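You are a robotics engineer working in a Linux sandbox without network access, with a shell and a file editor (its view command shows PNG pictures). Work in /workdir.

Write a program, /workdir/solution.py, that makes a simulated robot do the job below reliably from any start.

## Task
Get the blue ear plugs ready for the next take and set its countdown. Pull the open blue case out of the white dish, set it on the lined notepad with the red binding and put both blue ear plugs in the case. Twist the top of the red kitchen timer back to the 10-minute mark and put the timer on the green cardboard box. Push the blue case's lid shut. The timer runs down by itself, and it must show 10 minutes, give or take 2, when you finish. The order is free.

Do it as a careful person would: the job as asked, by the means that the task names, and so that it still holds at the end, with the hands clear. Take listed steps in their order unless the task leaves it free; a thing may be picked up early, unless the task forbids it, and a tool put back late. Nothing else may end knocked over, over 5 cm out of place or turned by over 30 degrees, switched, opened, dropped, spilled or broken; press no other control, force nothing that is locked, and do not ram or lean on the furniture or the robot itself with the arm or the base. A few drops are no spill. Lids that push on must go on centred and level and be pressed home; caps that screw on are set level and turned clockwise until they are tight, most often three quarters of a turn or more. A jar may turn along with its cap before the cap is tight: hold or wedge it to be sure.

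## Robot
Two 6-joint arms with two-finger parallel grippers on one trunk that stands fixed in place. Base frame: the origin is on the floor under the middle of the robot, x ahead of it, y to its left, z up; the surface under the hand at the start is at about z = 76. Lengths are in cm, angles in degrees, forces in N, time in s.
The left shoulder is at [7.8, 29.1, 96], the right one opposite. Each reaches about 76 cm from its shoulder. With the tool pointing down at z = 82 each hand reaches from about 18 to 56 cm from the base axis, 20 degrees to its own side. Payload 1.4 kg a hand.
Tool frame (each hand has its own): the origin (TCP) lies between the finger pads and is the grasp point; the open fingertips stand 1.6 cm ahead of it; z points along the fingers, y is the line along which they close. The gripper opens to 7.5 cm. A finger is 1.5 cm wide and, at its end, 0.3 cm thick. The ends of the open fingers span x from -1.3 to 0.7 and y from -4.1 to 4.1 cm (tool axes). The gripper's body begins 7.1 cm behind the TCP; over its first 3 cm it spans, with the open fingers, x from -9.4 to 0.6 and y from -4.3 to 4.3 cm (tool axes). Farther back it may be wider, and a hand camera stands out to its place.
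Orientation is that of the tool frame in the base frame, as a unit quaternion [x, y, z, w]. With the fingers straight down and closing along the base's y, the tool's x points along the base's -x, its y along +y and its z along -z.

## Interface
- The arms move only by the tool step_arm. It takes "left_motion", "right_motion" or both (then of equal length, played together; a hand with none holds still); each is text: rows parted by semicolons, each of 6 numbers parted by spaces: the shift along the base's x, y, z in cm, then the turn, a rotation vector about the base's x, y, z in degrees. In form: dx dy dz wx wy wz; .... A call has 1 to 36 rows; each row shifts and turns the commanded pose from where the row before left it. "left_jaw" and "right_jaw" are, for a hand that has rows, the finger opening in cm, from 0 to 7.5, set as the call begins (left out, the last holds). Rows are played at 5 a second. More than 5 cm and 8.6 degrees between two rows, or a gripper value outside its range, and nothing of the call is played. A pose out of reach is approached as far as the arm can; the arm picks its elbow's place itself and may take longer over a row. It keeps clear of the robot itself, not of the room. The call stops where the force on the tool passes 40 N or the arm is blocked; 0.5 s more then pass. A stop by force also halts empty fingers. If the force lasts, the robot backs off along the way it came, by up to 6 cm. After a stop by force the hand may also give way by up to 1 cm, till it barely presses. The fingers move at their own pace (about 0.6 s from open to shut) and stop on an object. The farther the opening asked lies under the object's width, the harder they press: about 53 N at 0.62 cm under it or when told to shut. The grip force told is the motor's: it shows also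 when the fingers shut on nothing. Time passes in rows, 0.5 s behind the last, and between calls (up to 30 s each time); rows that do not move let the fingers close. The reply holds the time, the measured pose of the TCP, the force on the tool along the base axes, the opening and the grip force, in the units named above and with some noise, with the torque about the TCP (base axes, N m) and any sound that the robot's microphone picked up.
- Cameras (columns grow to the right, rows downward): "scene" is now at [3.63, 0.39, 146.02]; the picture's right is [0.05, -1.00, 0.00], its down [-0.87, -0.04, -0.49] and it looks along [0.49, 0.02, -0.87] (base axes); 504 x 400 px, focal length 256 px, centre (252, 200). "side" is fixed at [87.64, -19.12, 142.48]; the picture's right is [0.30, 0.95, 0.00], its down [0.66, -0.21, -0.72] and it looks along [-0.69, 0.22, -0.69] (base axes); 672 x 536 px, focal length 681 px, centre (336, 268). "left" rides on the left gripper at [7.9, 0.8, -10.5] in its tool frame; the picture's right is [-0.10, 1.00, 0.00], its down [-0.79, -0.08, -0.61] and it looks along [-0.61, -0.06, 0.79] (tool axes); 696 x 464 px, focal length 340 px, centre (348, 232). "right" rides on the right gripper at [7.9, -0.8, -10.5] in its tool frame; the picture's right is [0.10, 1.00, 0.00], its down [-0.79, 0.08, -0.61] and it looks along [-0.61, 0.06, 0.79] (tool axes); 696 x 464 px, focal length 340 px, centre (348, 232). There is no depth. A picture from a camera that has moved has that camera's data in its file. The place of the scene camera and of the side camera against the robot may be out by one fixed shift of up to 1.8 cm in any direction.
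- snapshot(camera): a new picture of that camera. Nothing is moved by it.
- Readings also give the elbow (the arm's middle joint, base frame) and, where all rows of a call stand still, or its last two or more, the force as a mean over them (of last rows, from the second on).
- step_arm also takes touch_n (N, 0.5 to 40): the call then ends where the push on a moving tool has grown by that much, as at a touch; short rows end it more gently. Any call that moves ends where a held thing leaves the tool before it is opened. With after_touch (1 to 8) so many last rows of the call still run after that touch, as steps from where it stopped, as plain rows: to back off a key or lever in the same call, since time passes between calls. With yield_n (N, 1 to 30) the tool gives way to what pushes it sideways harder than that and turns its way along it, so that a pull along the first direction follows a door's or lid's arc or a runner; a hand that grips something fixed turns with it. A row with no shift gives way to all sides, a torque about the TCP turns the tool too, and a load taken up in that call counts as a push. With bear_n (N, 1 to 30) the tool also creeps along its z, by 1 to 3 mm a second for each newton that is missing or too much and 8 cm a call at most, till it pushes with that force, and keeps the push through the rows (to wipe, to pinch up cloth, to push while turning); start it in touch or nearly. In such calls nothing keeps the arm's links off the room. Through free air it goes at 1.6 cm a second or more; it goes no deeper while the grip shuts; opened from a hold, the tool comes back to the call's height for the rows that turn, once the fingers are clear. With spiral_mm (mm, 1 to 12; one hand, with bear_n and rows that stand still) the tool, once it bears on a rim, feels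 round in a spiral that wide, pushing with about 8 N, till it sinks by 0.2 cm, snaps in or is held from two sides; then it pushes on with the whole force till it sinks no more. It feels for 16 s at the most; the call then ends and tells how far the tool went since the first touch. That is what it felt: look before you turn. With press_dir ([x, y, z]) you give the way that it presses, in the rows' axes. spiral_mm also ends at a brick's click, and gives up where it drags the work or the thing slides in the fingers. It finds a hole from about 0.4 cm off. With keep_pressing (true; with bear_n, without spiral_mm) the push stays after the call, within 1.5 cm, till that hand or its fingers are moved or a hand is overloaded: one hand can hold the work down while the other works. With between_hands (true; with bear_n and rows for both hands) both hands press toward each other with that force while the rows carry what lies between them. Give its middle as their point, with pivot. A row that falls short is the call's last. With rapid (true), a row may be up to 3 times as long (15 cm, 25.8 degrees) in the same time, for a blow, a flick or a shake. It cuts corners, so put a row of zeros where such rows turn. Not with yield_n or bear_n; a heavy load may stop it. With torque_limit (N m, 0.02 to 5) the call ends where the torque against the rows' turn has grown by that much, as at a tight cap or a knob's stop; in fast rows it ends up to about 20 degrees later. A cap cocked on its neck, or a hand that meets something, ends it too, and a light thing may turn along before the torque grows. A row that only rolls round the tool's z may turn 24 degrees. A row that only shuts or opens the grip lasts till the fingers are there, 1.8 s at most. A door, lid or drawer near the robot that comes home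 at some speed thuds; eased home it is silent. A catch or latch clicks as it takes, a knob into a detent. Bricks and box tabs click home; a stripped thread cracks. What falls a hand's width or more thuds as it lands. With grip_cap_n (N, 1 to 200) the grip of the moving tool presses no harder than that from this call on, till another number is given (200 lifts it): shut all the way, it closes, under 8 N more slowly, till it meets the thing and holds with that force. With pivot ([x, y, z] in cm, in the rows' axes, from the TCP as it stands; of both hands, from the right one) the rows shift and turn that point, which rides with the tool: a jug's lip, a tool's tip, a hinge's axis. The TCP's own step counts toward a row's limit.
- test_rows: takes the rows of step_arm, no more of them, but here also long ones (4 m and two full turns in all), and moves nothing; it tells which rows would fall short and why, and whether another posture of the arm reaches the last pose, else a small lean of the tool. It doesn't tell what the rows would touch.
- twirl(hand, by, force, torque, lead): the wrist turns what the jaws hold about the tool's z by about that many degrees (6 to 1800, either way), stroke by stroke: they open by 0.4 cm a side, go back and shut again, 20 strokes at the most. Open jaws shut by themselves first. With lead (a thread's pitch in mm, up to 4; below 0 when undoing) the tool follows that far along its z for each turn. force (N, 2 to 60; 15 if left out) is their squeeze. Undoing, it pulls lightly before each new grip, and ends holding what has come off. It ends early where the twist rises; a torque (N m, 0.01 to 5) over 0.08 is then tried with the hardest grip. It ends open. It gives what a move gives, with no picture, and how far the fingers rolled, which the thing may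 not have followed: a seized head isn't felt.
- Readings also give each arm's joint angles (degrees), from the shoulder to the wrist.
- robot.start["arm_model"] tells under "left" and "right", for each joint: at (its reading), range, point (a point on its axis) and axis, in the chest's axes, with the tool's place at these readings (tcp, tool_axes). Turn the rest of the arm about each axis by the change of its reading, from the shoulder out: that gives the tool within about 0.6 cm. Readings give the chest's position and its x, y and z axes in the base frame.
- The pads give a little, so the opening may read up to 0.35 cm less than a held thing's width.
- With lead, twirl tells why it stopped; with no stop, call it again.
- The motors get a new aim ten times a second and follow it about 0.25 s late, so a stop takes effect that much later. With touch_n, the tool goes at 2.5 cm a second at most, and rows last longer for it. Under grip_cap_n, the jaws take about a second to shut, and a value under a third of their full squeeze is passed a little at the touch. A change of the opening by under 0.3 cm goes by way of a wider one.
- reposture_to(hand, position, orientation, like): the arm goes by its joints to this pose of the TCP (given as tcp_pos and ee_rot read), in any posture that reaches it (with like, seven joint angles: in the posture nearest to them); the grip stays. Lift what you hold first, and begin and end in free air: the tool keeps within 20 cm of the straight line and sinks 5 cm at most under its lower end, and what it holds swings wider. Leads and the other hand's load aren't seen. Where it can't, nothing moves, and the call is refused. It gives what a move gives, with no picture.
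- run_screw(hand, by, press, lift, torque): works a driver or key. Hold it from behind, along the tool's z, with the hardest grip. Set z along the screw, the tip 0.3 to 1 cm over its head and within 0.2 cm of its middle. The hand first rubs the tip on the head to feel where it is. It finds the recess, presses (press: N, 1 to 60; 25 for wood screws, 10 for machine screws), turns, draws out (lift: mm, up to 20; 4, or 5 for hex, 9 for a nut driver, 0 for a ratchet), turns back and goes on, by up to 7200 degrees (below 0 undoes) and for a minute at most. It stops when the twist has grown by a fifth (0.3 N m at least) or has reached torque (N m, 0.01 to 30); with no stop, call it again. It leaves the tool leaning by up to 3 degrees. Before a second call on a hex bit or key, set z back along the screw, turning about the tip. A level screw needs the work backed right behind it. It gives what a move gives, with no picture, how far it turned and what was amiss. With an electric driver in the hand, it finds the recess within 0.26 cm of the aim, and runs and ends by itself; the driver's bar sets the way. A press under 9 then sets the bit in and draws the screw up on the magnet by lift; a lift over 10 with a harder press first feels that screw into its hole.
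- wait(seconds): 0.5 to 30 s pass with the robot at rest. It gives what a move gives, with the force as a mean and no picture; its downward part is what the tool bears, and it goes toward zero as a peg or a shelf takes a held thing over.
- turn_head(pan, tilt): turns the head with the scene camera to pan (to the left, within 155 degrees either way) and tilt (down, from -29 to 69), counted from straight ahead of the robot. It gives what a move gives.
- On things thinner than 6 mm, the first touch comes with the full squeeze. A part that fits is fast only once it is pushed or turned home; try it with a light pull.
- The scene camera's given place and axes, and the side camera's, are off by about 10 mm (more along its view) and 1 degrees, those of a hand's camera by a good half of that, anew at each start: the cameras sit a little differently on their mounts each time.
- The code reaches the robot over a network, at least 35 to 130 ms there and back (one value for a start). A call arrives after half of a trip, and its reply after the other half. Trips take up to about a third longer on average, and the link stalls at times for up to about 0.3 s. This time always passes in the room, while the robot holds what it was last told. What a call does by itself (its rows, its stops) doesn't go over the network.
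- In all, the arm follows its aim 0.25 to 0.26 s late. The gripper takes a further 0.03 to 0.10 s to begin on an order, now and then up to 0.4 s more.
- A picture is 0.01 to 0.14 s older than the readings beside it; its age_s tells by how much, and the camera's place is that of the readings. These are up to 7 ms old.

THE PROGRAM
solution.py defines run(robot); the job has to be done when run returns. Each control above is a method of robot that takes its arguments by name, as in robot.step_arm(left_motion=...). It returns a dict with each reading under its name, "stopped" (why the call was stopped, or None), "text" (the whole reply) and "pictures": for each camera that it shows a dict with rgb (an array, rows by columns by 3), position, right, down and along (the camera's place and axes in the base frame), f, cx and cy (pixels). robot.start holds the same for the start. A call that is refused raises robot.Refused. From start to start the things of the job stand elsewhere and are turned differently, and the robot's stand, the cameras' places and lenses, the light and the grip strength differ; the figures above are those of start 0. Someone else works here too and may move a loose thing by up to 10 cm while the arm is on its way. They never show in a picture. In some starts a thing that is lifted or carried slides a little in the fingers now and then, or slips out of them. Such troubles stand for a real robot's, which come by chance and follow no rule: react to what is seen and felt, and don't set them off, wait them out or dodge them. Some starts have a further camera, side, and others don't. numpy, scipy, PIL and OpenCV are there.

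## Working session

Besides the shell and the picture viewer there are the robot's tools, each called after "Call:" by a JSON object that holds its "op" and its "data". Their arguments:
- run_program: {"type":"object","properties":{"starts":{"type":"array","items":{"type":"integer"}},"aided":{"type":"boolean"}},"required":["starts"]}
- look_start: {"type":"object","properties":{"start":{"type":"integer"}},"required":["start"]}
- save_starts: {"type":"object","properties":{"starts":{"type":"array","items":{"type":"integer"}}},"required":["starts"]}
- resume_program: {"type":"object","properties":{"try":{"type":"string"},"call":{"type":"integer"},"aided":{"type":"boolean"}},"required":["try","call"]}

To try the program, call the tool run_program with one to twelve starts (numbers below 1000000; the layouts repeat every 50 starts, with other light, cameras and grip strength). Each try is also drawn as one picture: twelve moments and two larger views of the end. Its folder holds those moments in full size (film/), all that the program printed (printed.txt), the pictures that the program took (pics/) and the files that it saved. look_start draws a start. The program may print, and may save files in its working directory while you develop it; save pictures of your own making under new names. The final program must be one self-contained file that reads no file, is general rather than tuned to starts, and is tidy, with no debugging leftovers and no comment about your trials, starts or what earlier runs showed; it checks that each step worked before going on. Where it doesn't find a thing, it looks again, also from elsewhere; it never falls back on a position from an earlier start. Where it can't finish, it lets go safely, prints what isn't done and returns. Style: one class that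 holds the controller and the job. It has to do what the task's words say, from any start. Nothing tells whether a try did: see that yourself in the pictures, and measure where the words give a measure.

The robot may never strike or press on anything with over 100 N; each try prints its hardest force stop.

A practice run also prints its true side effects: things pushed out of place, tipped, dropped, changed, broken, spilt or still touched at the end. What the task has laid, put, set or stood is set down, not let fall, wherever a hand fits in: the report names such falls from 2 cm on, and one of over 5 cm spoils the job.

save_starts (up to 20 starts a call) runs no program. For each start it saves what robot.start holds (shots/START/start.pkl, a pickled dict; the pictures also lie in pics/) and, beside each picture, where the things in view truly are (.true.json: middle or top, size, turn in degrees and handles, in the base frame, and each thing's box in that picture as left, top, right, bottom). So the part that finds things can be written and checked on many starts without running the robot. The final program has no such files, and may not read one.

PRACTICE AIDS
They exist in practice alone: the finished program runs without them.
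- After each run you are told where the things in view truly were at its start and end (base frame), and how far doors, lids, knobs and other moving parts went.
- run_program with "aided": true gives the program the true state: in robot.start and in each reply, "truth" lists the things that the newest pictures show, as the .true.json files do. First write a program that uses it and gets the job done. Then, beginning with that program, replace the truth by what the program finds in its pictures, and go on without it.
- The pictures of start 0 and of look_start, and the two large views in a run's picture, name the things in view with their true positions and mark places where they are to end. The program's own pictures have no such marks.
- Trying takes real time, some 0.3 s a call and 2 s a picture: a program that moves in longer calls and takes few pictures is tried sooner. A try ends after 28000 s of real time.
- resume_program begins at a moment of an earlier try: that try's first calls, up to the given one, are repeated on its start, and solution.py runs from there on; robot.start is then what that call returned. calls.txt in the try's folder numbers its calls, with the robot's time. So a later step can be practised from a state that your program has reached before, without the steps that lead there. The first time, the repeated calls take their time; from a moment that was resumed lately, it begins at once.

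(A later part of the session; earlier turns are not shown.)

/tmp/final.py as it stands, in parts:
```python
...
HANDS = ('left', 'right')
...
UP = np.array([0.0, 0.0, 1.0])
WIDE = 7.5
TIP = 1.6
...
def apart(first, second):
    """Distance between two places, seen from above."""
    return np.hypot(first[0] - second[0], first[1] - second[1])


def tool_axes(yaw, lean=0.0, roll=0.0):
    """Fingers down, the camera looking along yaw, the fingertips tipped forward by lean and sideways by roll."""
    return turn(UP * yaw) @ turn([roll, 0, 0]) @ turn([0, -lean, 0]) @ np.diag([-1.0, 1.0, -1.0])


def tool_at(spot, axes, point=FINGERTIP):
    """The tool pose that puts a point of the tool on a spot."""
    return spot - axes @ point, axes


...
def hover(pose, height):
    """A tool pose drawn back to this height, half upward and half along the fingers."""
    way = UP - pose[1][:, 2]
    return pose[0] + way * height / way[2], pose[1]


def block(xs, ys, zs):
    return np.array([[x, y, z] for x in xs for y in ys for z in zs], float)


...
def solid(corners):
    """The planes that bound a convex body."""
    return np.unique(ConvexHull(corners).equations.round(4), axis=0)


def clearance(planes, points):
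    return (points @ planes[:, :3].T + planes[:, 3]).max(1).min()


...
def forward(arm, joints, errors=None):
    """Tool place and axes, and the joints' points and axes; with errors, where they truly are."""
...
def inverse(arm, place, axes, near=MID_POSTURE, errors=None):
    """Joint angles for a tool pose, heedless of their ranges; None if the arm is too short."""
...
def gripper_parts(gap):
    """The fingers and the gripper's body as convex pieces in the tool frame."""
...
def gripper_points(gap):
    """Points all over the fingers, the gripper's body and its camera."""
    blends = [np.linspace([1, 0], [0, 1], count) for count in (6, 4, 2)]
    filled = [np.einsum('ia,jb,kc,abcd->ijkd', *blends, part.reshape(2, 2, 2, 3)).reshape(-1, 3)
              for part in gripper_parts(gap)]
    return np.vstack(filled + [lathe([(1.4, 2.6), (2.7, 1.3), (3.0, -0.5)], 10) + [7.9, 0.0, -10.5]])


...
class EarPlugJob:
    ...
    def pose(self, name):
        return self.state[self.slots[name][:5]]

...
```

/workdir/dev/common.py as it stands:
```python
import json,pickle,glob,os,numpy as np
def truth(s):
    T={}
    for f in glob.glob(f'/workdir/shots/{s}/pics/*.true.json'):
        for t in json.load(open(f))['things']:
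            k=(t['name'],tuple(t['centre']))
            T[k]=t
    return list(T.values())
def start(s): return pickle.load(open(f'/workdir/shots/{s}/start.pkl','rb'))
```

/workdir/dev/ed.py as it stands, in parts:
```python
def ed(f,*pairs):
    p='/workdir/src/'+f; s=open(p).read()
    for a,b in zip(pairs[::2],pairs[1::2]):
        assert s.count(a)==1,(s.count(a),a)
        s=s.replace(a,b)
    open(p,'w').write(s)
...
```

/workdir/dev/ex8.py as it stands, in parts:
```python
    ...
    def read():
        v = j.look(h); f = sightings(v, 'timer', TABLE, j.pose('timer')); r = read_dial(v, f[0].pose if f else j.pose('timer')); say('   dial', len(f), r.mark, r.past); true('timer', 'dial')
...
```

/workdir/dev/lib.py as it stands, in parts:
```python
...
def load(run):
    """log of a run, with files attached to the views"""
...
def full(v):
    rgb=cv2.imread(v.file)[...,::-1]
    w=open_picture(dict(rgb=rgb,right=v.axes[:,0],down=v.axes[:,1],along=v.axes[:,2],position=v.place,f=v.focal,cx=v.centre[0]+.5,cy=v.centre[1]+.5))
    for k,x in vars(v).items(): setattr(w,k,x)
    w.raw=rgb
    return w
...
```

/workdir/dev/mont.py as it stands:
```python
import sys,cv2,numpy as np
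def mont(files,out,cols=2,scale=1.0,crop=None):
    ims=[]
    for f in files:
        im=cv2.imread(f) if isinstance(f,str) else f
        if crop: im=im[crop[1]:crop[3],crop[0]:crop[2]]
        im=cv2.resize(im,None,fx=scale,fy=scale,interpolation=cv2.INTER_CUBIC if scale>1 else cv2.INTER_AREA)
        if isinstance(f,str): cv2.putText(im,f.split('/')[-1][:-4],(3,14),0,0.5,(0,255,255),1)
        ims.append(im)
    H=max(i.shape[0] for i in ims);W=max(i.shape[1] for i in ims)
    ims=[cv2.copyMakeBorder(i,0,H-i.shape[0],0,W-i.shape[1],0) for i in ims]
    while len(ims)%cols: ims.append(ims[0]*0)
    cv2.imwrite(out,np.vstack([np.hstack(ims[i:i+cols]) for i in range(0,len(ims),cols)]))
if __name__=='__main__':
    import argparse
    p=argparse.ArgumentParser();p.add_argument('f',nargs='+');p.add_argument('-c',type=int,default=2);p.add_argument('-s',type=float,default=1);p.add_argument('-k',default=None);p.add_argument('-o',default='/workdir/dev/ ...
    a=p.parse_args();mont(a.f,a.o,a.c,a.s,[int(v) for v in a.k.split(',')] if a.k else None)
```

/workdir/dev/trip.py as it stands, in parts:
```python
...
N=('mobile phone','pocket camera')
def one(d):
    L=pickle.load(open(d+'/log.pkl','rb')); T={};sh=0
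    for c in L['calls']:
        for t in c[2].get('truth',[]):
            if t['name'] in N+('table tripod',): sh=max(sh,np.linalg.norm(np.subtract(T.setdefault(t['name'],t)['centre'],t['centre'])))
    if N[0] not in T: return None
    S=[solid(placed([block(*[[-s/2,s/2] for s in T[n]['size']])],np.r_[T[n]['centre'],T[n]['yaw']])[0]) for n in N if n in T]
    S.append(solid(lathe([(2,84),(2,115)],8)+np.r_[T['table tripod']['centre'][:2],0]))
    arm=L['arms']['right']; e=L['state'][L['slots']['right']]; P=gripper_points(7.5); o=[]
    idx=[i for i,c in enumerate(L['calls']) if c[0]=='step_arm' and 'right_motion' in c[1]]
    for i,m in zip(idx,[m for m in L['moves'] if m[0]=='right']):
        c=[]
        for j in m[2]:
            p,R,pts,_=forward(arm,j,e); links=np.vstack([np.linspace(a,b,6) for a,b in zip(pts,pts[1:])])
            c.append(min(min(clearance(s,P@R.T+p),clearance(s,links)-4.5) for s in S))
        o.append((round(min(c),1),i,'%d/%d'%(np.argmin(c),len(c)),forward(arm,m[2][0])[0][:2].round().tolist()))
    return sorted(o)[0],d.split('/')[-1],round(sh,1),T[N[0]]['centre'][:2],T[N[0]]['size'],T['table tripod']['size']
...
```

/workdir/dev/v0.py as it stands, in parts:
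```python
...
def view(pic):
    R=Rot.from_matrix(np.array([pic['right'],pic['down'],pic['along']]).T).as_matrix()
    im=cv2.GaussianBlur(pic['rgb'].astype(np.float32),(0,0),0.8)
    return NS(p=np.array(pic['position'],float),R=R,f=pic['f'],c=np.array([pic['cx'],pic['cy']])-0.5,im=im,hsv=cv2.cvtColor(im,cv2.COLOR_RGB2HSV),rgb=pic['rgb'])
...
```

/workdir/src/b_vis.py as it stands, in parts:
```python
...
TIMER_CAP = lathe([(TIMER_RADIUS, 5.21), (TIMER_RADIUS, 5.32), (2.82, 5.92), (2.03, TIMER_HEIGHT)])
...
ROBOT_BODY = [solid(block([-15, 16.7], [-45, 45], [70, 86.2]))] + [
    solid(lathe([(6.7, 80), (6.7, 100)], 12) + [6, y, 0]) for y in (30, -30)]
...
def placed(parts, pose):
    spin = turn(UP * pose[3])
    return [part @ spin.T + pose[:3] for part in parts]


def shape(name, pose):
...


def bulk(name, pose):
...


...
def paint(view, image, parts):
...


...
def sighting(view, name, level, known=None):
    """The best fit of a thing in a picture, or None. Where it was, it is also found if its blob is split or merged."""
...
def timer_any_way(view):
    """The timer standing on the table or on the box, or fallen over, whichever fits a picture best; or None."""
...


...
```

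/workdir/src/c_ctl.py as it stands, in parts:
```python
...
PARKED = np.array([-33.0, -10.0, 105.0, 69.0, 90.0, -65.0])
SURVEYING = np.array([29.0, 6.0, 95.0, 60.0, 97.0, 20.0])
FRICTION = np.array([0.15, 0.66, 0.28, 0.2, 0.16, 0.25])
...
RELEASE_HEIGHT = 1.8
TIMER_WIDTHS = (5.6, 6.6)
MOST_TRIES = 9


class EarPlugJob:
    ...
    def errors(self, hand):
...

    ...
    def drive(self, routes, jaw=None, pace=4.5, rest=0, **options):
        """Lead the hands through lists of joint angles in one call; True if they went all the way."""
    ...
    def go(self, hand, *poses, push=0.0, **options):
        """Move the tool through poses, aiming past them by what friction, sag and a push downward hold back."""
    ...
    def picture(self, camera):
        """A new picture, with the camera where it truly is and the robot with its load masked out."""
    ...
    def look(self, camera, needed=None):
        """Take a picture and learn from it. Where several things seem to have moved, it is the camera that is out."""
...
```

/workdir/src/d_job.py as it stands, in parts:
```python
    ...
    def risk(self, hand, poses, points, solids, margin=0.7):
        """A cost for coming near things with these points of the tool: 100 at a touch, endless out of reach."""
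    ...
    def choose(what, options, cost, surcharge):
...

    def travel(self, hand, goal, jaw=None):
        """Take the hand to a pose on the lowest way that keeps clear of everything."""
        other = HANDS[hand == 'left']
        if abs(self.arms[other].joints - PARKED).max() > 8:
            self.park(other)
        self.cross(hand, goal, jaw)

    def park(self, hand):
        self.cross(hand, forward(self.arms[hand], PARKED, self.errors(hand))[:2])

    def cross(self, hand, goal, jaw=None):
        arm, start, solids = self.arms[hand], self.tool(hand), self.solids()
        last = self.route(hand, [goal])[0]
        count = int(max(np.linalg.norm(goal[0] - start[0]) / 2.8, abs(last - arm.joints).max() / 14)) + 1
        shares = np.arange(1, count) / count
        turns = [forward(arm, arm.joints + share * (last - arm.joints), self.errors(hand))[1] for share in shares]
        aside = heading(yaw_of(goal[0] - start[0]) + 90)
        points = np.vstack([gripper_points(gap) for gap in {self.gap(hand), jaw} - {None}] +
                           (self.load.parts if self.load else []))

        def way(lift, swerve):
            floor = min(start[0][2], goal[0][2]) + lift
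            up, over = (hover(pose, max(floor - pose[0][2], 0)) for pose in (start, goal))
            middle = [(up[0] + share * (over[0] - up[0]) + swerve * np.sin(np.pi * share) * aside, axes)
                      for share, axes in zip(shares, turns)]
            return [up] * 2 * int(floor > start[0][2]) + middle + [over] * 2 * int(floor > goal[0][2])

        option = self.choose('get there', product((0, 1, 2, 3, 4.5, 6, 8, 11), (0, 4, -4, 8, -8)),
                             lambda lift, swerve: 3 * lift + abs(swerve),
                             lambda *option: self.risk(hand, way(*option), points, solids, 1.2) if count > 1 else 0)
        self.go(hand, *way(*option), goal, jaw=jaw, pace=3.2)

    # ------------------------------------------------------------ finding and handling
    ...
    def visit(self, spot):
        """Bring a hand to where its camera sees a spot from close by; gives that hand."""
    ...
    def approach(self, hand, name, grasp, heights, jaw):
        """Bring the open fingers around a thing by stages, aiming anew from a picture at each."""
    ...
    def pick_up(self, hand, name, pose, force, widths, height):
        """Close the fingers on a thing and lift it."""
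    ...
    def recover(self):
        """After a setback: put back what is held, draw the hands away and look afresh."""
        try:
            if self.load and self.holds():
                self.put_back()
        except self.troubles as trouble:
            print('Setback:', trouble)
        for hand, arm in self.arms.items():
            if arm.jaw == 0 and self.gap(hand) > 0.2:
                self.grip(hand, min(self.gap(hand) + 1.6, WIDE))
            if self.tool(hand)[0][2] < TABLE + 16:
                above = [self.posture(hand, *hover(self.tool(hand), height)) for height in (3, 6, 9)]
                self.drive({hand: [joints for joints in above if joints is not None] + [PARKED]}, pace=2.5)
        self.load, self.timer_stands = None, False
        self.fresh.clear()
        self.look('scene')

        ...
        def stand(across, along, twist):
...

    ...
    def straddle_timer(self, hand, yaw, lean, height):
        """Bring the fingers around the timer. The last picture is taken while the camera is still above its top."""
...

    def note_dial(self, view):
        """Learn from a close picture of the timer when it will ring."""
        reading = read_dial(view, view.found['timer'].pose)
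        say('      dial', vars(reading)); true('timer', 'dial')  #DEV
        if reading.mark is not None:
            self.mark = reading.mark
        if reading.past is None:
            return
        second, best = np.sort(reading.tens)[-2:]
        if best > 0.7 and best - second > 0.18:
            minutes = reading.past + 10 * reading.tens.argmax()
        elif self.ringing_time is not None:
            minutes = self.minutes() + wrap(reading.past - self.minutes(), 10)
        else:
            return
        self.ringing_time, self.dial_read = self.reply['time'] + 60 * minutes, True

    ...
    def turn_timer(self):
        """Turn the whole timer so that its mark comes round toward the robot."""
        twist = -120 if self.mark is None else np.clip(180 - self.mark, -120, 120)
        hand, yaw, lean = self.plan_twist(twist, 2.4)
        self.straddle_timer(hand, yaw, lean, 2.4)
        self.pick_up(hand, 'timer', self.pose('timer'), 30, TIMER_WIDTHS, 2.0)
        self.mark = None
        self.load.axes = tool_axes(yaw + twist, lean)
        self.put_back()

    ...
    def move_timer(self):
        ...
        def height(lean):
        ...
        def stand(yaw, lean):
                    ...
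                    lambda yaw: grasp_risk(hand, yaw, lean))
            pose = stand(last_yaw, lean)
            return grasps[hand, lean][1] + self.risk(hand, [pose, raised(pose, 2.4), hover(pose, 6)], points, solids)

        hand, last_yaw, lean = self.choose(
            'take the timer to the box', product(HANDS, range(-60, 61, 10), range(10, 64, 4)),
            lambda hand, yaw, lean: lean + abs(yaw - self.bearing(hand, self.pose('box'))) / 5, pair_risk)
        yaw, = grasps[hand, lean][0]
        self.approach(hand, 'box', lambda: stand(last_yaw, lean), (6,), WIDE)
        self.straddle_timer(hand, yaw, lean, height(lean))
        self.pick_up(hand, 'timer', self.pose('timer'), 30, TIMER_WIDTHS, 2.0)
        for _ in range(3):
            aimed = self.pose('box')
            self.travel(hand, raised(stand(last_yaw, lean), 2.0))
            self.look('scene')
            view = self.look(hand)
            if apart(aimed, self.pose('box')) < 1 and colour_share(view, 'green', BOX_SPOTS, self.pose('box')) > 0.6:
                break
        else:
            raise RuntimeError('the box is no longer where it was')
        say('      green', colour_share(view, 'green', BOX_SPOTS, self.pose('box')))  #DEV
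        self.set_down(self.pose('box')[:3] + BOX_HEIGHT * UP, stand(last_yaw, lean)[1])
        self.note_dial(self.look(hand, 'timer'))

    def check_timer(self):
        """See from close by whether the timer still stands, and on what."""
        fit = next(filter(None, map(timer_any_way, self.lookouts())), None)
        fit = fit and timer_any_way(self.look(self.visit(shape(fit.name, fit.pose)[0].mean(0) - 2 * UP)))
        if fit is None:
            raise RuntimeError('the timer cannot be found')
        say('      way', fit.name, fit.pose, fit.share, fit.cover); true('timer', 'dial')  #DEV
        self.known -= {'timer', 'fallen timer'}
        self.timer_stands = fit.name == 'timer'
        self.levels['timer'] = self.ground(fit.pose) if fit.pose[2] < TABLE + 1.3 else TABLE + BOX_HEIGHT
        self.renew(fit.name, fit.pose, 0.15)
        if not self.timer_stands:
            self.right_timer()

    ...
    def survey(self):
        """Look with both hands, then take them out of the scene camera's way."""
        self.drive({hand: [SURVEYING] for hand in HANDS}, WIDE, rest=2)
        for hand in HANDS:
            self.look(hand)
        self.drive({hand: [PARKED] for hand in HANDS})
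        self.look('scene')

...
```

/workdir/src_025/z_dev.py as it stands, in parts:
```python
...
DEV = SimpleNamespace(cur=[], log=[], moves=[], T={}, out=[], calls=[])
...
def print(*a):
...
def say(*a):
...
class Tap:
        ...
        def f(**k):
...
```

```bash
cd /workdir/dev && grep -n "def rehide" -A14 t_bay.py; cat > t_held.py <<'EOF'
from lib import *
from multiprocessing import Pool
def one(d):
    try: L=load(d)
    except Exception as e: return []
    out=[]
    for v in L['views']:
        if v.load and v.load.name=='timer' and v.camera==v.load.hand and 'kitchen timer' in v.truth:
            w=full(v); p,R=v.tool
            arm=L['arms'][v.camera]; w.place=p+R@arm.mount[0]; w.axes=R@arm.mount[1]; w.variants=[]
            paint(w,w.hidden,[q@R.T+p for q in gripper_parts(v.gap)]); w.hidden=cv2.dilate(w.hidden,np.ones((7,7),np.uint8))
            exp=np.r_[p+R@v.load.offset,0,0]
            fits=[sighting(w,'timer',exp[2]-s,exp) for s in (0,1.5,3)]
            fit=max(filter(None,fits),key=lambda f:f.cover,default=None)
            lean=np.degrees(np.arcsin(-R[2,0])); t=v.truth['kitchen timer']
            tz=t['centre'][2]-1.7-exp[2]
            out.append((round(lean),d.split('/')[-1],v.n,'true dz %.2f tilt %s bottom %.2f'%(tz,t.get('tilt'),t['centre'][2]-1.7-78.6),None if fit is None else (fit.pose[:3]-exp[:3],round(fit.cover,2),round(fit.share,2))))
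            break
    return out
if __name__=='__main__':
    r=sorted(sum(Pool(2).map(one,[d for p in sys.argv[1:] for d in sorted(glob.glob('/workdir/runs/'+p))]),[]),key=lambda x:x[0])
    for x in r: print(*x[:4],*(x[4] or ['--']))
EOF
python3 t_held.py '02[1245]*' '028_start262'
```

```text
4:def rehide(L,v):
5-    r=[c[2] for c in L['calls'][:v.n+1] if 'left_joint angles' in c[2]][-1]
6-    ball = lathe([(2.5, -4.0), (4.6, 0.0), (2.5, 4.0)], 8)
7-    for hand,arm in L['arms'].items():
8-        place,axes,points,_=forward(arm,np.array(r[hand+'_joint angles'])[JOINTS],L['state'][L['slots'][hand]])
9-        parts=gripper_parts(r[hand+'_finger_gap'])
10-        if hand==v.camera: place,axes=v.tool
11-        else:
12-            paint(v,v.hidden,[np.vstack([ball+a,ball+b]) for a,b in zip(points,points[1:]) if min((np.array([a,b])-v.place)@v.axes[:,2])>5]); parts.append(block([0,10],[-2.5,2.5],[-9.5,-13.5]))
13-        if v.load and v.load.hand==hand: parts+=v.load.parts
14-        paint(v,v.hidden,[p@axes.T+place for p in parts])
15-    v.hidden=cv2.dilate(v.hidden,np.ones((7,7),np.uint8)); return v
16-def one(d):
17-    L=load(d); o=[]
18-    for v in L['views'][:(45 if '026' in d else 999)]:
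9 021_start22 156 true dz 0.04 tilt 1 bottom 1.60 [ 0.27  0.21 -0.25] 0.51 0.87
9 021_start29 146 true dz -0.05 tilt 1 bottom 1.60 [ 0.14  0.12 -0.07] 0.39 0.93
9 021_start30 138 true dz 0.07 tilt 1 bottom 1.40 [ 0.82  0.09 -0.77] 0.44 0.78
9 022_start55 144 true dz -0.20 tilt 3 bottom 1.10 [-0.29 -0.05 -0.3 ] 0.47 0.82
9 022_start67 138 true dz 0.10 tilt 1 bottom 1.50 [ 0.59  0.34 -0.69] 0.47 0.8
9 022_start72 141 true dz 0.26 tilt 1 bottom 1.70 [ 0.62  0.39 -0.68] 0.55 0.91
9 024_start29 161 true dz 0.06 tilt 1 bottom 1.30 [ 0.12  0.12 -0.04] 0.43 0.94
9 025_start202 139 true dz 0.06 tilt 1 bottom 1.40 [ 0.21  0.   -0.11] 0.44 0.79
9 025_start205 147 true dz 0.07 tilt 1 bottom 1.70 [ 0.8   0.35 -0.69] 0.39 0.75
9 025_start208 152 true dz 0.17 tilt 3 bottom 1.80 [-0.28 -0.    0.06] 0.49 0.9
10 021_start31 153 true dz -0.18 tilt 1 bottom 1.60 [-0.1   0.05 -0.2 ] 0.44 0.78
10 025_start200 153 true dz 0.02 tilt 1 bottom 1.50 [ 0.48  0.22 -0.47] 0.48 0.83
13 021_start27 149 true dz 0.09 tilt 2 bottom 1.10 [ 0.5   0.28 -0.24] 0.47 0.83
13 022_start66 150 true dz 0.07 tilt 1 bottom 1.40 [ 0.19  0.12 -0.07] 0.37 0.77
16 022_start89 156 true dz 0.29 tilt 2 bottom 1.10 [ 0.48  0.3  -0.2 ] 0.51 0.85
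17 021_start25 149 true dz -0.11 tilt 1 bottom 1.30 [-0.28 -0.08 -0.06] 0.52 0.88
17 021_start36 147 true dz -0.44 tilt 3 bottom 1.00 [-0.66 -0.18  0.01] 0.47 0.83
17 022_start37 151 true dz 0.08 tilt 2 bottom 1.30 [ 0.34  0.26 -0.19] 0.53 0.84
17 022_start38 147 true dz -0.02 tilt 2 bottom 0.90 [ 0.39 -0.04 -0.1 ] 0.53 0.92
17 022_start75 147 true dz 0.19 tilt 1 bottom 1.40 [ 0.15  0.17 -0.03] 0.44 0.84
17 022_start82 142 true dz -0.16 tilt 2 bottom 1.20 [-0.41 -0.17 -0.01] 0.47 0.87
17 024_start25 141 true dz 0.01 tilt 1 bottom 1.50 [ 0.05  0.23 -0.06] 0.55 0.89
17 024_start75 138 true dz 0.12 tilt 2 bottom 1.10 [ 0.3   0.14 -0.08] 0.49 0.85
17 025_start210 153 true dz -0.03 tilt 2 bottom 1.50 [ 0.33  0.23 -0.2 ] 0.44 0.84
20 025_start209 130 true dz 0.33 tilt 2 bottom 1.10 [ 0.63  0.3  -0.19] 0.48 0.92
21 021_start23 141 true dz -0.08 tilt 2 bottom 1.40 [ 0.37  0.18 -0.15] 0.55 0.91
21 024_start139 153 true dz 0.10 tilt 2 bottom 1.30 [ 0.52 -0.05 -0.15] 0.56 0.93
21 024_start20 147 true dz 0.17 tilt 1 bottom 1.10 [ 0.44  0.14 -0.11] 0.57 0.94
21 028_start262 105 true dz -1.61 tilt 1 bottom -0.50 [-0.46 -0.15 -1.75] 0.64 0.92
22 021_start35 168 true dz 0.05 tilt 1 bottom 2.00 [ 0.18  0.3  -0.07] 0.54 0.91
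23 022_start76 210 true dz 0.35 tilt 1 bottom 1.20 [ 0.29  0.1  -0.08] 0.61 0.92
24 025_start206 144 true dz 0.10 tilt 2 bottom 1.10 [ 0.34  0.24 -0.06] 0.37 0.68
24 025_start211 153 true dz 0.06 tilt 2 bottom 1.00 [ 0.62  0.17 -0.14] 0.58 0.98
25 021_start33 146 true dz 0.22 tilt 2 bottom 1.40 [ 0.56  0.23 -0.08] 0.44 0.76
25 024_start126 164 true dz 0.20 tilt 1 bottom 1.50 [ 0.45  0.07 -0.08] 0.49 0.9
25 024_start76 148 true dz 0.11 tilt 1 bottom 1.40 [ 0.39  0.21 -0.09] 0.56 0.93
29 022_start51 148 true dz 0.24 tilt 2 bottom 1.30 --
29 025_start201 141 true dz -0.52 tilt 1 bottom 0.60 --
32 021_start24 141 true dz 0.04 tilt 2 bottom 1.00 --
32 021_start34 147 true dz 0.14 tilt 2 bottom 0.90 --
32 022_start78 149 true dz 0.26 tilt 2 bottom 1.10 --
36 024_start13 144 true dz 0.04 tilt 2 bottom 1.10 [ 3.46  1.04 -0.66] 0.67 0.71
40 025_start203 145 true dz -0.02 tilt 3 bottom 0.80 [ 1.24  0.73 -0.13] 0.71 0.87
43 025_start204 151 true dz -0.16 tilt 3 bottom 0.90 [0.9  0.   0.07] 0.57 0.82
48 025_start207 143 true dz 0.15 tilt 1 bottom 0.80 --
```

```bash
cd /workdir/dev && cat > t_iou.py <<'EOF'
from lib import *
L=load('025_start207'); arm=L['arms']['right']; v=[v for v in L['views'] if v.camera=='right'][-1]
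for lean in (10,22,34,46,58):
    R=tool_axes(0,lean); p,_=tool_at(np.array([0,0,max(2.4,(lean-34)/6)]),R,UP*TIP)
    v.place=p+R@arm.mount[0]; v.axes=R@arm.mount[1]
    m=lambda s:paint(v,np.zeros((464,696),np.uint8),[TIMER_CAP-s*UP])>0
    print(lean,m(0).sum(),[(s,round((m(0)&m(s)).sum()/(m(0)|m(s)).sum(),2),(np.argwhere(m(s)).mean(0)-np.argwhere(m(0)).mean(0)).round()[0], np.argwhere(m(s))[:,0].max()) for s in (0,0.3,0.6,1,1.8,3)])
ims=[]
for r,n in (('025_start200',153),('024_start20',147),('028_start262',105),('021_start24',141),('025_start203',145),('025_start207',143)):
    ims.append(cv2.resize(cv2.imread(load(r)['by'][n].file),None,fx=.5,fy=.5))
cv2.imwrite('/tmp/held.png',np.vstack([np.hstack(ims[:3]),np.hstack(ims[3:])]))
EOF
python3 t_iou.py
```

```text
10 17086 [(0, np.float64(1.0), np.float64(0.0), np.int64(318)), (0.3, np.float64(0.87), np.float64(-7.0), np.int64(312)), (0.6, np.float64(0.75), np.float64(-13.0), np.int64(305)), (1, np.float64(0.63), np.float64(-22.0), np.int64(297)), (1.8, np.float64(0.44), np.float64(-37.0), np.int64(281)), (3, np.float64(0.25), np.float64(-58.0), np.int64(259))]
22 12051 [(0, np.float64(1.0), np.float64(0.0), np.int64(315)), (0.3, np.float64(0.8), np.float64(-8.0), np.int64(308)), (0.6, np.float64(0.64), np.float64(-15.0), np.int64(301)), (1, np.float64(0.48), np.float64(-25.0), np.int64(292)), (1.8, np.float64(0.26), np.float64(-44.0), np.int64(274)), (3, np.float64(0.08), np.float64(-70.0), np.int64(250))]
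34 7415 [(0, np.float64(1.0), np.float64(0.0), np.int64(309)), (0.3, np.float64(0.69), np.float64(-8.0), np.int64(302)), (0.6, np.float64(0.48), np.float64(-17.0), np.int64(295)), (1, np.float64(0.29), np.float64(-27.0), np.int64(286)), (1.8, np.float64(0.07), np.float64(-48.0), np.int64(268)), (3, np.float64(0.0), np.float64(-77.0), np.int64(243))]
46 4810 [(0, np.float64(1.0), np.float64(0.0), np.int64(310)), (0.3, np.float64(0.6), np.float64(-7.0), np.int64(302)), (0.6, np.float64(0.31), np.float64(-16.0), np.int64(293)), (1, np.float64(0.08), np.float64(-28.0), np.int64(282)), (1.8, np.float64(0.0), np.float64(-50.0), np.int64(262)), (3, np.float64(0.0), np.float64(-81.0), np.int64(235))]
58 5525 [(0, np.float64(1.0), np.float64(0.0), np.int64(274)), (0.3, np.float64(0.67), np.float64(-7.0), np.int64(266)), (0.6, np.float64(0.43), np.float64(-14.0), np.int64(258)), (1, np.float64(0.2), np.float64(-23.0), np.int64(247)), (1.8, np.float64(0.0), np.float64(-43.0), np.int64(226)), (3, np.float64(0.0), np.float64(-77.0), np.int64(195))]
```

View /tmp/held.png

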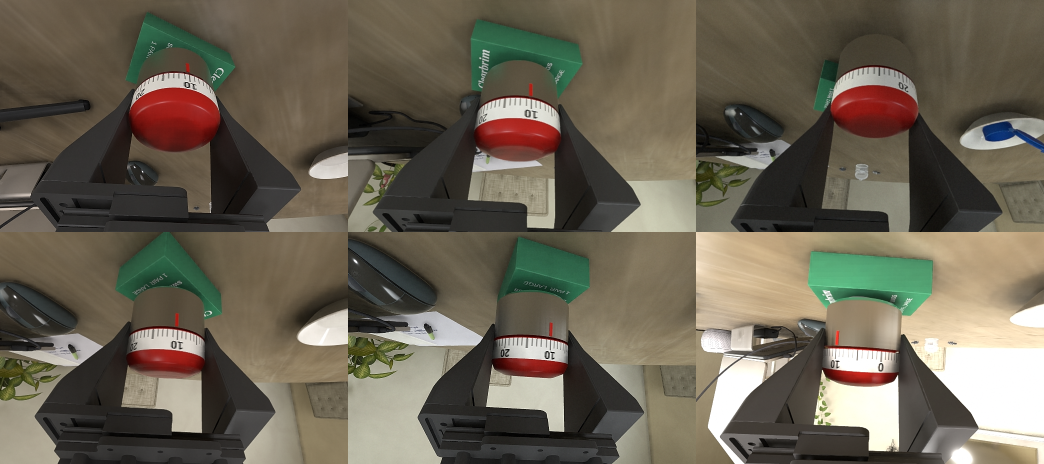

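```bash
cd /workdir/dev && python3 - <<'EOF'
from ed import *
f='/workdir/src/d_job.py'
ed(f,
'''        other = HANDS[hand == 'left']
        if abs(self.arms[other].joints - PARKED).max() > 8:
            self.park(other)
        self.cross(hand, goal, jaw)

    def park(self, hand):
        self.cross(hand, forward(self.arms[hand], PARKED, self.errors(hand))[:2])
''',
'''        self.park(HANDS[hand == 'left'])
        if self.parked(hand):
            self.drive({hand: [SURVEYING]})
        self.cross(hand, goal, jaw)

    def parked(self, hand):
        return abs(self.arms[hand].joints - PARKED).max() < 8

    def park(self, hand):
        """Draw the arm in, and only then swing it aside."""
        if not self.parked(hand):
            self.cross(hand, forward(self.arms[hand], SURVEYING, self.errors(hand))[:2])
            self.drive({hand: [PARKED]})
''',
'''        option = self.choose('get there', product((0, 1, 2, 3, 4.5, 6, 8, 11), (0, 4, -4, 8, -8)),
                             lambda lift, swerve: 3 * lift + abs(swerve),
                             lambda *option: self.risk(hand, way(*option), points, solids, 1.2) if count > 1 else 0)
        self.go(hand, *way(*option), goal, jaw=jaw, pace=3.2)
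''',
'''        margin, weight = (1.6, WEIGHTS.get(self.load.name, 0)) if self.load else (1.2, 0)
        option = self.choose('get there', product((0, 1, 2, 2.5, 3, 4.5, 6, 8, 11), (0, 4, -4, 8, -8)),
                             lambda lift, swerve: 3 * lift + abs(swerve),
                             lambda *option: self.risk(hand, way(*option), points, solids, margin) if count > 1 else 0)
        self.go(hand, *way(*option), goal, push=-weight, jaw=jaw, pace=3.2)
''',
'''joints for joints in above if joints is not None] + [PARKED]}, pace=2.5)''',
'''joints for joints in above if joints is not None] + [SURVEYING, PARKED]}, pace=2.5)''',
'''    def note_dial(self, view):''',
'''    def take_timer(self, hand, yaw, lean, height):
        """Pick the timer up by its base. Unless it slides, its top keeps its place in the hand's picture."""
        self.straddle_timer(hand, yaw, lean, height)
        before = self.picture(hand)
        outline = paint(before, np.zeros_like(before.hidden), bulk('timer', self.pose('timer')))
        self.pick_up(hand, 'timer', self.pose('timer'), 30, TIMER_WIDTHS, 2.0)
        rows = [np.nonzero(view.masks['red'] & outline)[0].mean() for view in (before, self.picture(hand))]
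        say('      slide %.1f' % (rows[0] - rows[1]))  #DEV
        if np.ptp(rows) > before.focal / 14:
            raise RuntimeError('the timer has slid in the fingers')

    def note_dial(self, view):''',
'''        self.straddle_timer(hand, yaw, lean, 2.4)
        self.pick_up(hand, 'timer', self.pose('timer'), 30, TIMER_WIDTHS, 2.0)
''',
'''        self.take_timer(hand, yaw, lean, 2.4)
''',
'''        self.approach(hand, 'box', lambda: stand(last_yaw, lean), (6,), WIDE)
        self.straddle_timer(hand, yaw, lean, height(lean))
        self.pick_up(hand, 'timer', self.pose('timer'), 30, TIMER_WIDTHS, 2.0)
''',
'''        aimed = self.pose('box')
        self.travel(hand, hover(stand(last_yaw, lean), 6), WIDE)
        self.look(hand)
        if apart(aimed, self.pose('box')) > 2.5:
            raise RuntimeError('the box is no longer where it was')
        self.take_timer(hand, yaw, lean, height(lean))
''',
'''        fit = fit and timer_any_way(self.look(self.visit(shape(fit.name, fit.pose)[0].mean(0) - 2 * UP)))
        if fit is None:
            raise RuntimeError('the timer cannot be found')
''',
'''        if fit is None:
            raise RuntimeError('the timer cannot be found')
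        fit = timer_any_way(self.look(self.visit(shape(fit.name, fit.pose)[0].mean(0) - 2 * UP))) or fit
''')
ed('/workdir/src/c_ctl.py','''TIMER_WIDTHS = (5.6, 6.6)
''','''TIMER_WIDTHS = (5.6, 6.6)
WEIGHTS = {'timer': 1.0}
''')
EOF
python3 - <<'EOF'
import re
s=open('/workdir/dev/trip.py').read()
s=s.replace("for s in T[n]['size']]","for s in ((13.8,1.2,7.4) if n==N[0] else T[n]['size'])]")
open('/workdir/dev/trip.py','w').write(s)
EOF
python3 - <<'EOF'
from lib import *
L=load('025_start207')
for h in HANDS:
  a=L['arms'][h]
  for j in np.linspace([29.0, 6.0, 95.0, 60.0, 97.0, 20.0],[-33.0, -10.0, 105.0, 69.0, 90.0, -65.0],5):
    p,R,pts,_=forward(a,j); P=gripper_points(7.5)@R.T+p; print(h,p,np.hypot(*(P-a.points[0])[:,:2].T).max().round(1),P[:,2].max().round())
EOF
cd ..; dev/mk.sh
```

```text
left [35.9  14.02 99.35] 42.9 112.0
left [ 36.91  24.22 100.14] 39.4 113.0
left [ 35.37  33.7  100.91] 38.8 114.0
left [ 31.75  41.82 101.62] 37.4 114.0
left [ 26.63  48.13 102.24] 35.1 115.0
right [ 35.89 -14.05  99.35] 42.9 112.0
right [ 36.9  -24.26 100.13] 39.4 113.0
right [ 35.36 -33.74 100.9 ] 38.8 114.0
right [ 31.74 -41.85 101.61] 37.3 114.0
right [ 26.62 -48.16 102.23] 35.1 115.0
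builtTraceback (most recent call last):
  File "<stdin>", line 3, in <module>
  File "/workdir/dev/ed.py", line 2, in ed
    p='/workdir/src/'+f; s=open(p).read()
                           ~~~~^^^
FileNotFoundError: [Errno 2] No such file or directory: '/workdir/src//workdir/src/d_job.py'
```

```bash
cd /workdir/dev && python3 - <<'EOF'
from lib import *
L=load('025_start207'); a=L['arms']['right']
ph=solid(placed([block([-6.9,6.9],[-.6,.6],[-3.7,3.7])],np.r_[45.3,-45.5,108.4,-112])[0])
def show(js):
  for A,B in zip(js,js[1:]):
   for j in np.linspace(A,B,6):
    p,R,pts,_=forward(a,j); P=gripper_points(7.5)@R.T+p; print(j.round(),p,np.hypot(*(P-a.points[0])[:,:2].T).max().round(1),'phone %.1f'%clearance(ph,P),'body %.1f'%min(clearance(s,P) for s in ROBOT_BODY), 'lean %.0f'%np.degrees(np.arccos(-R[2,2])))
print(inverse(a,np.array([30,-20,101.]),tool_axes(10)),inverse(a,np.array([24.5,-46,102.]),tool_axes(15)))
show(np.array([[29,6,95,60,97,20],[24,-14,112,66,90,12],[-33,-10,105,69,90,-65.]]))
print(forward(a,np.array([-33,-10,105,69,90,-65.]))[1], a.points[0])
EOF
```

```text
[20.82  7.08 90.23 82.68 90.   10.82] [-33.13   0.45  95.03  84.51  89.99 -48.13]
[29.  6. 95. 60. 97. 20.] [ 35.89 -14.05  99.35] 42.9 phone 14.9 body 14.1 lean 20
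[28.  2. 98. 61. 96. 18.] [ 34.13 -15.33  99.69] 40.7 phone 14.3 body 11.9 lean 19
[ 27.  -2. 102.  62.  94.  17.] [ 32.34 -16.54  99.91] 38.6 phone 13.2 body 9.7 lean 18
[ 26.  -6. 105.  64.  93.  15.] [ 30.51 -17.68 100.01] 36.5 phone 13.7 body 7.6 lean 17
[ 25. -10. 109.  65.  91.  14.] [ 28.67 -18.75 100.  ] 34.4 phone 14.9 body 6.2 lean 17
[ 24. -14. 112.  66.  90.  12.] [ 26.81 -19.75  99.86] 32.3 phone 16.1 body 5.8 lean 16
[ 24. -14. 112.  66.  90.  12.] [ 26.81 -19.75  99.86] 32.3 phone 16.1 body 5.8 lean 16
[ 13. -13. 111.  67.  90.  -3.] [ 28.93 -25.16 100.18] 32.0 phone 12.4 body 5.8 lean 16
[  1. -12. 109.  67.  90. -19.] [ 30.01 -30.93 100.59] 33.4 phone 9.5 body 6.7 lean 16
[-10. -12. 108.  68.  90. -34.] [ 29.98 -36.84 101.07] 34.4 phone 7.6 body 8.0 lean 16
[-22. -11. 106.  68.  90. -50.] [ 28.84 -42.67 101.62] 34.9 phone 6.7 body 10.8 lean 16
[-33. -10. 105.  69.  90. -65.] [ 26.62 -48.16 102.23] 35.1 phone 6.9 body 13.0 lean 16
[[-0.83 -0.5   0.23]
 [-0.54  0.83 -0.15]
 [-0.12 -0.25 -0.96]] [  6.   -30.02  91.91]
```

```bash
cd /workdir/dev && python3 - <<'EOF'
from ed import *
ed('d_job.py',
'''        other = HANDS[hand == 'left']
        if abs(self.arms[other].joints - PARKED).max() > 8:
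            self.park(other)
        self.cross(hand, goal, jaw)

    def park(self, hand):
        self.cross(hand, forward(self.arms[hand], PARKED, self.errors(hand))[:2])
''',
'''        self.park(HANDS[hand == 'left'])
        if self.parked(hand):
            self.drive({hand: [DRAWN_IN]})
        self.cross(hand, goal, jaw)

    def parked(self, hand):
        return abs(self.arms[hand].joints - PARKED).max() < 8

    def park(self, hand):
        """Draw the arm in, and only then swing it aside."""
        if not self.parked(hand):
            self.cross(hand, forward(self.arms[hand], DRAWN_IN, self.errors(hand))[:2])
            self.drive({hand: [PARKED]})
''',
'''        option = self.choose('get there', product((0, 1, 2, 3, 4.5, 6, 8, 11), (0, 4, -4, 8, -8)),
                             lambda lift, swerve: 3 * lift + abs(swerve),
                             lambda *option: self.risk(hand, way(*option), points, solids, 1.2) if count > 1 else 0)
        self.go(hand, *way(*option), goal, jaw=jaw, pace=3.2)
''',
'''        margin, weight = (1.6, WEIGHTS.get(self.load.name, 0)) if self.load else (1.2, 0)
        option = self.choose('get there', product((0, 1, 2, 2.5, 3, 4.5, 6, 8, 11), (0, 4, -4, 8, -8)),
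                             lambda lift, swerve: 3 * lift + abs(swerve),
                             lambda *option: self.risk(hand, way(*option), points, solids, margin) if count > 1 else 0)
        self.go(hand, *way(*option), goal, push=-weight, jaw=jaw, pace=3.2)
''',
'''joints for joints in above if joints is not None] + [PARKED]}, pace=2.5)''',
'''joints for joints in above if joints is not None] + [DRAWN_IN, PARKED]}, pace=2.5)''',
'''    def note_dial(self, view):''',
'''    def take_timer(self, hand, yaw, lean, height):
        """Pick the timer up by its base. Unless it slides, its top keeps its place in the hand's picture."""
        self.straddle_timer(hand, yaw, lean, height)
        before = self.picture(hand)
        outline = paint(before, np.zeros_like(before.hidden), bulk('timer', self.pose('timer')))
        self.pick_up(hand, 'timer', self.pose('timer'), 30, TIMER_WIDTHS, 2.0)
        rows = [np.nonzero(view.masks['red'] & outline)[0].mean() for view in (before, self.picture(hand))]
        say('      slide %.1f' % (rows[0] - rows[1]))  #DEV
        if np.ptp(rows) > before.focal / 14:
            raise RuntimeError('the timer has slid in the fingers')

    def note_dial(self, view):''',
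'''        self.straddle_timer(hand, yaw, lean, 2.4)
        self.pick_up(hand, 'timer', self.pose('timer'), 30, TIMER_WIDTHS, 2.0)
''',
'''        self.take_timer(hand, yaw, lean, 2.4)
''',
'''        self.approach(hand, 'box', lambda: stand(last_yaw, lean), (6,), WIDE)
        self.straddle_timer(hand, yaw, lean, height(lean))
        self.pick_up(hand, 'timer', self.pose('timer'), 30, TIMER_WIDTHS, 2.0)
''',
'''        aimed = self.pose('box')
        self.travel(hand, hover(stand(last_yaw, lean), 6), WIDE)
        self.look(hand)
        if apart(aimed, self.pose('box')) > 2.5:
            raise RuntimeError('the box is no longer where it was')
        self.take_timer(hand, yaw, lean, height(lean))
''',
'''        fit = fit and timer_any_way(self.look(self.visit(shape(fit.name, fit.pose)[0].mean(0) - 2 * UP)))
        if fit is None:
            raise RuntimeError('the timer cannot be found')
''',
'''        if fit is None:
            raise RuntimeError('the timer cannot be found')
        fit = timer_any_way(self.look(self.visit(shape(fit.name, fit.pose)[0].mean(0) - 2 * UP))) or fit
''',
'''{hand: [SURVEYING] for hand in HANDS}''','''{hand: [DRAWN_IN, SURVEYING] for hand in HANDS}''',
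'''{hand: [PARKED] for hand in HANDS}''','''{hand: [DRAWN_IN, PARKED] for hand in HANDS}''')
ed('c_ctl.py','''TIMER_WIDTHS = (5.6, 6.6)
''','''TIMER_WIDTHS = (5.6, 6.6)
WEIGHTS = {'timer': 1.0}
''','''SURVEYING = np''','''DRAWN_IN = np.array([24.0, -14.0, 112.0, 66.0, 90.0, 12.0])
SURVEYING = np''')
EOF
cd ..; dev/mk.sh
```

```text
built
```

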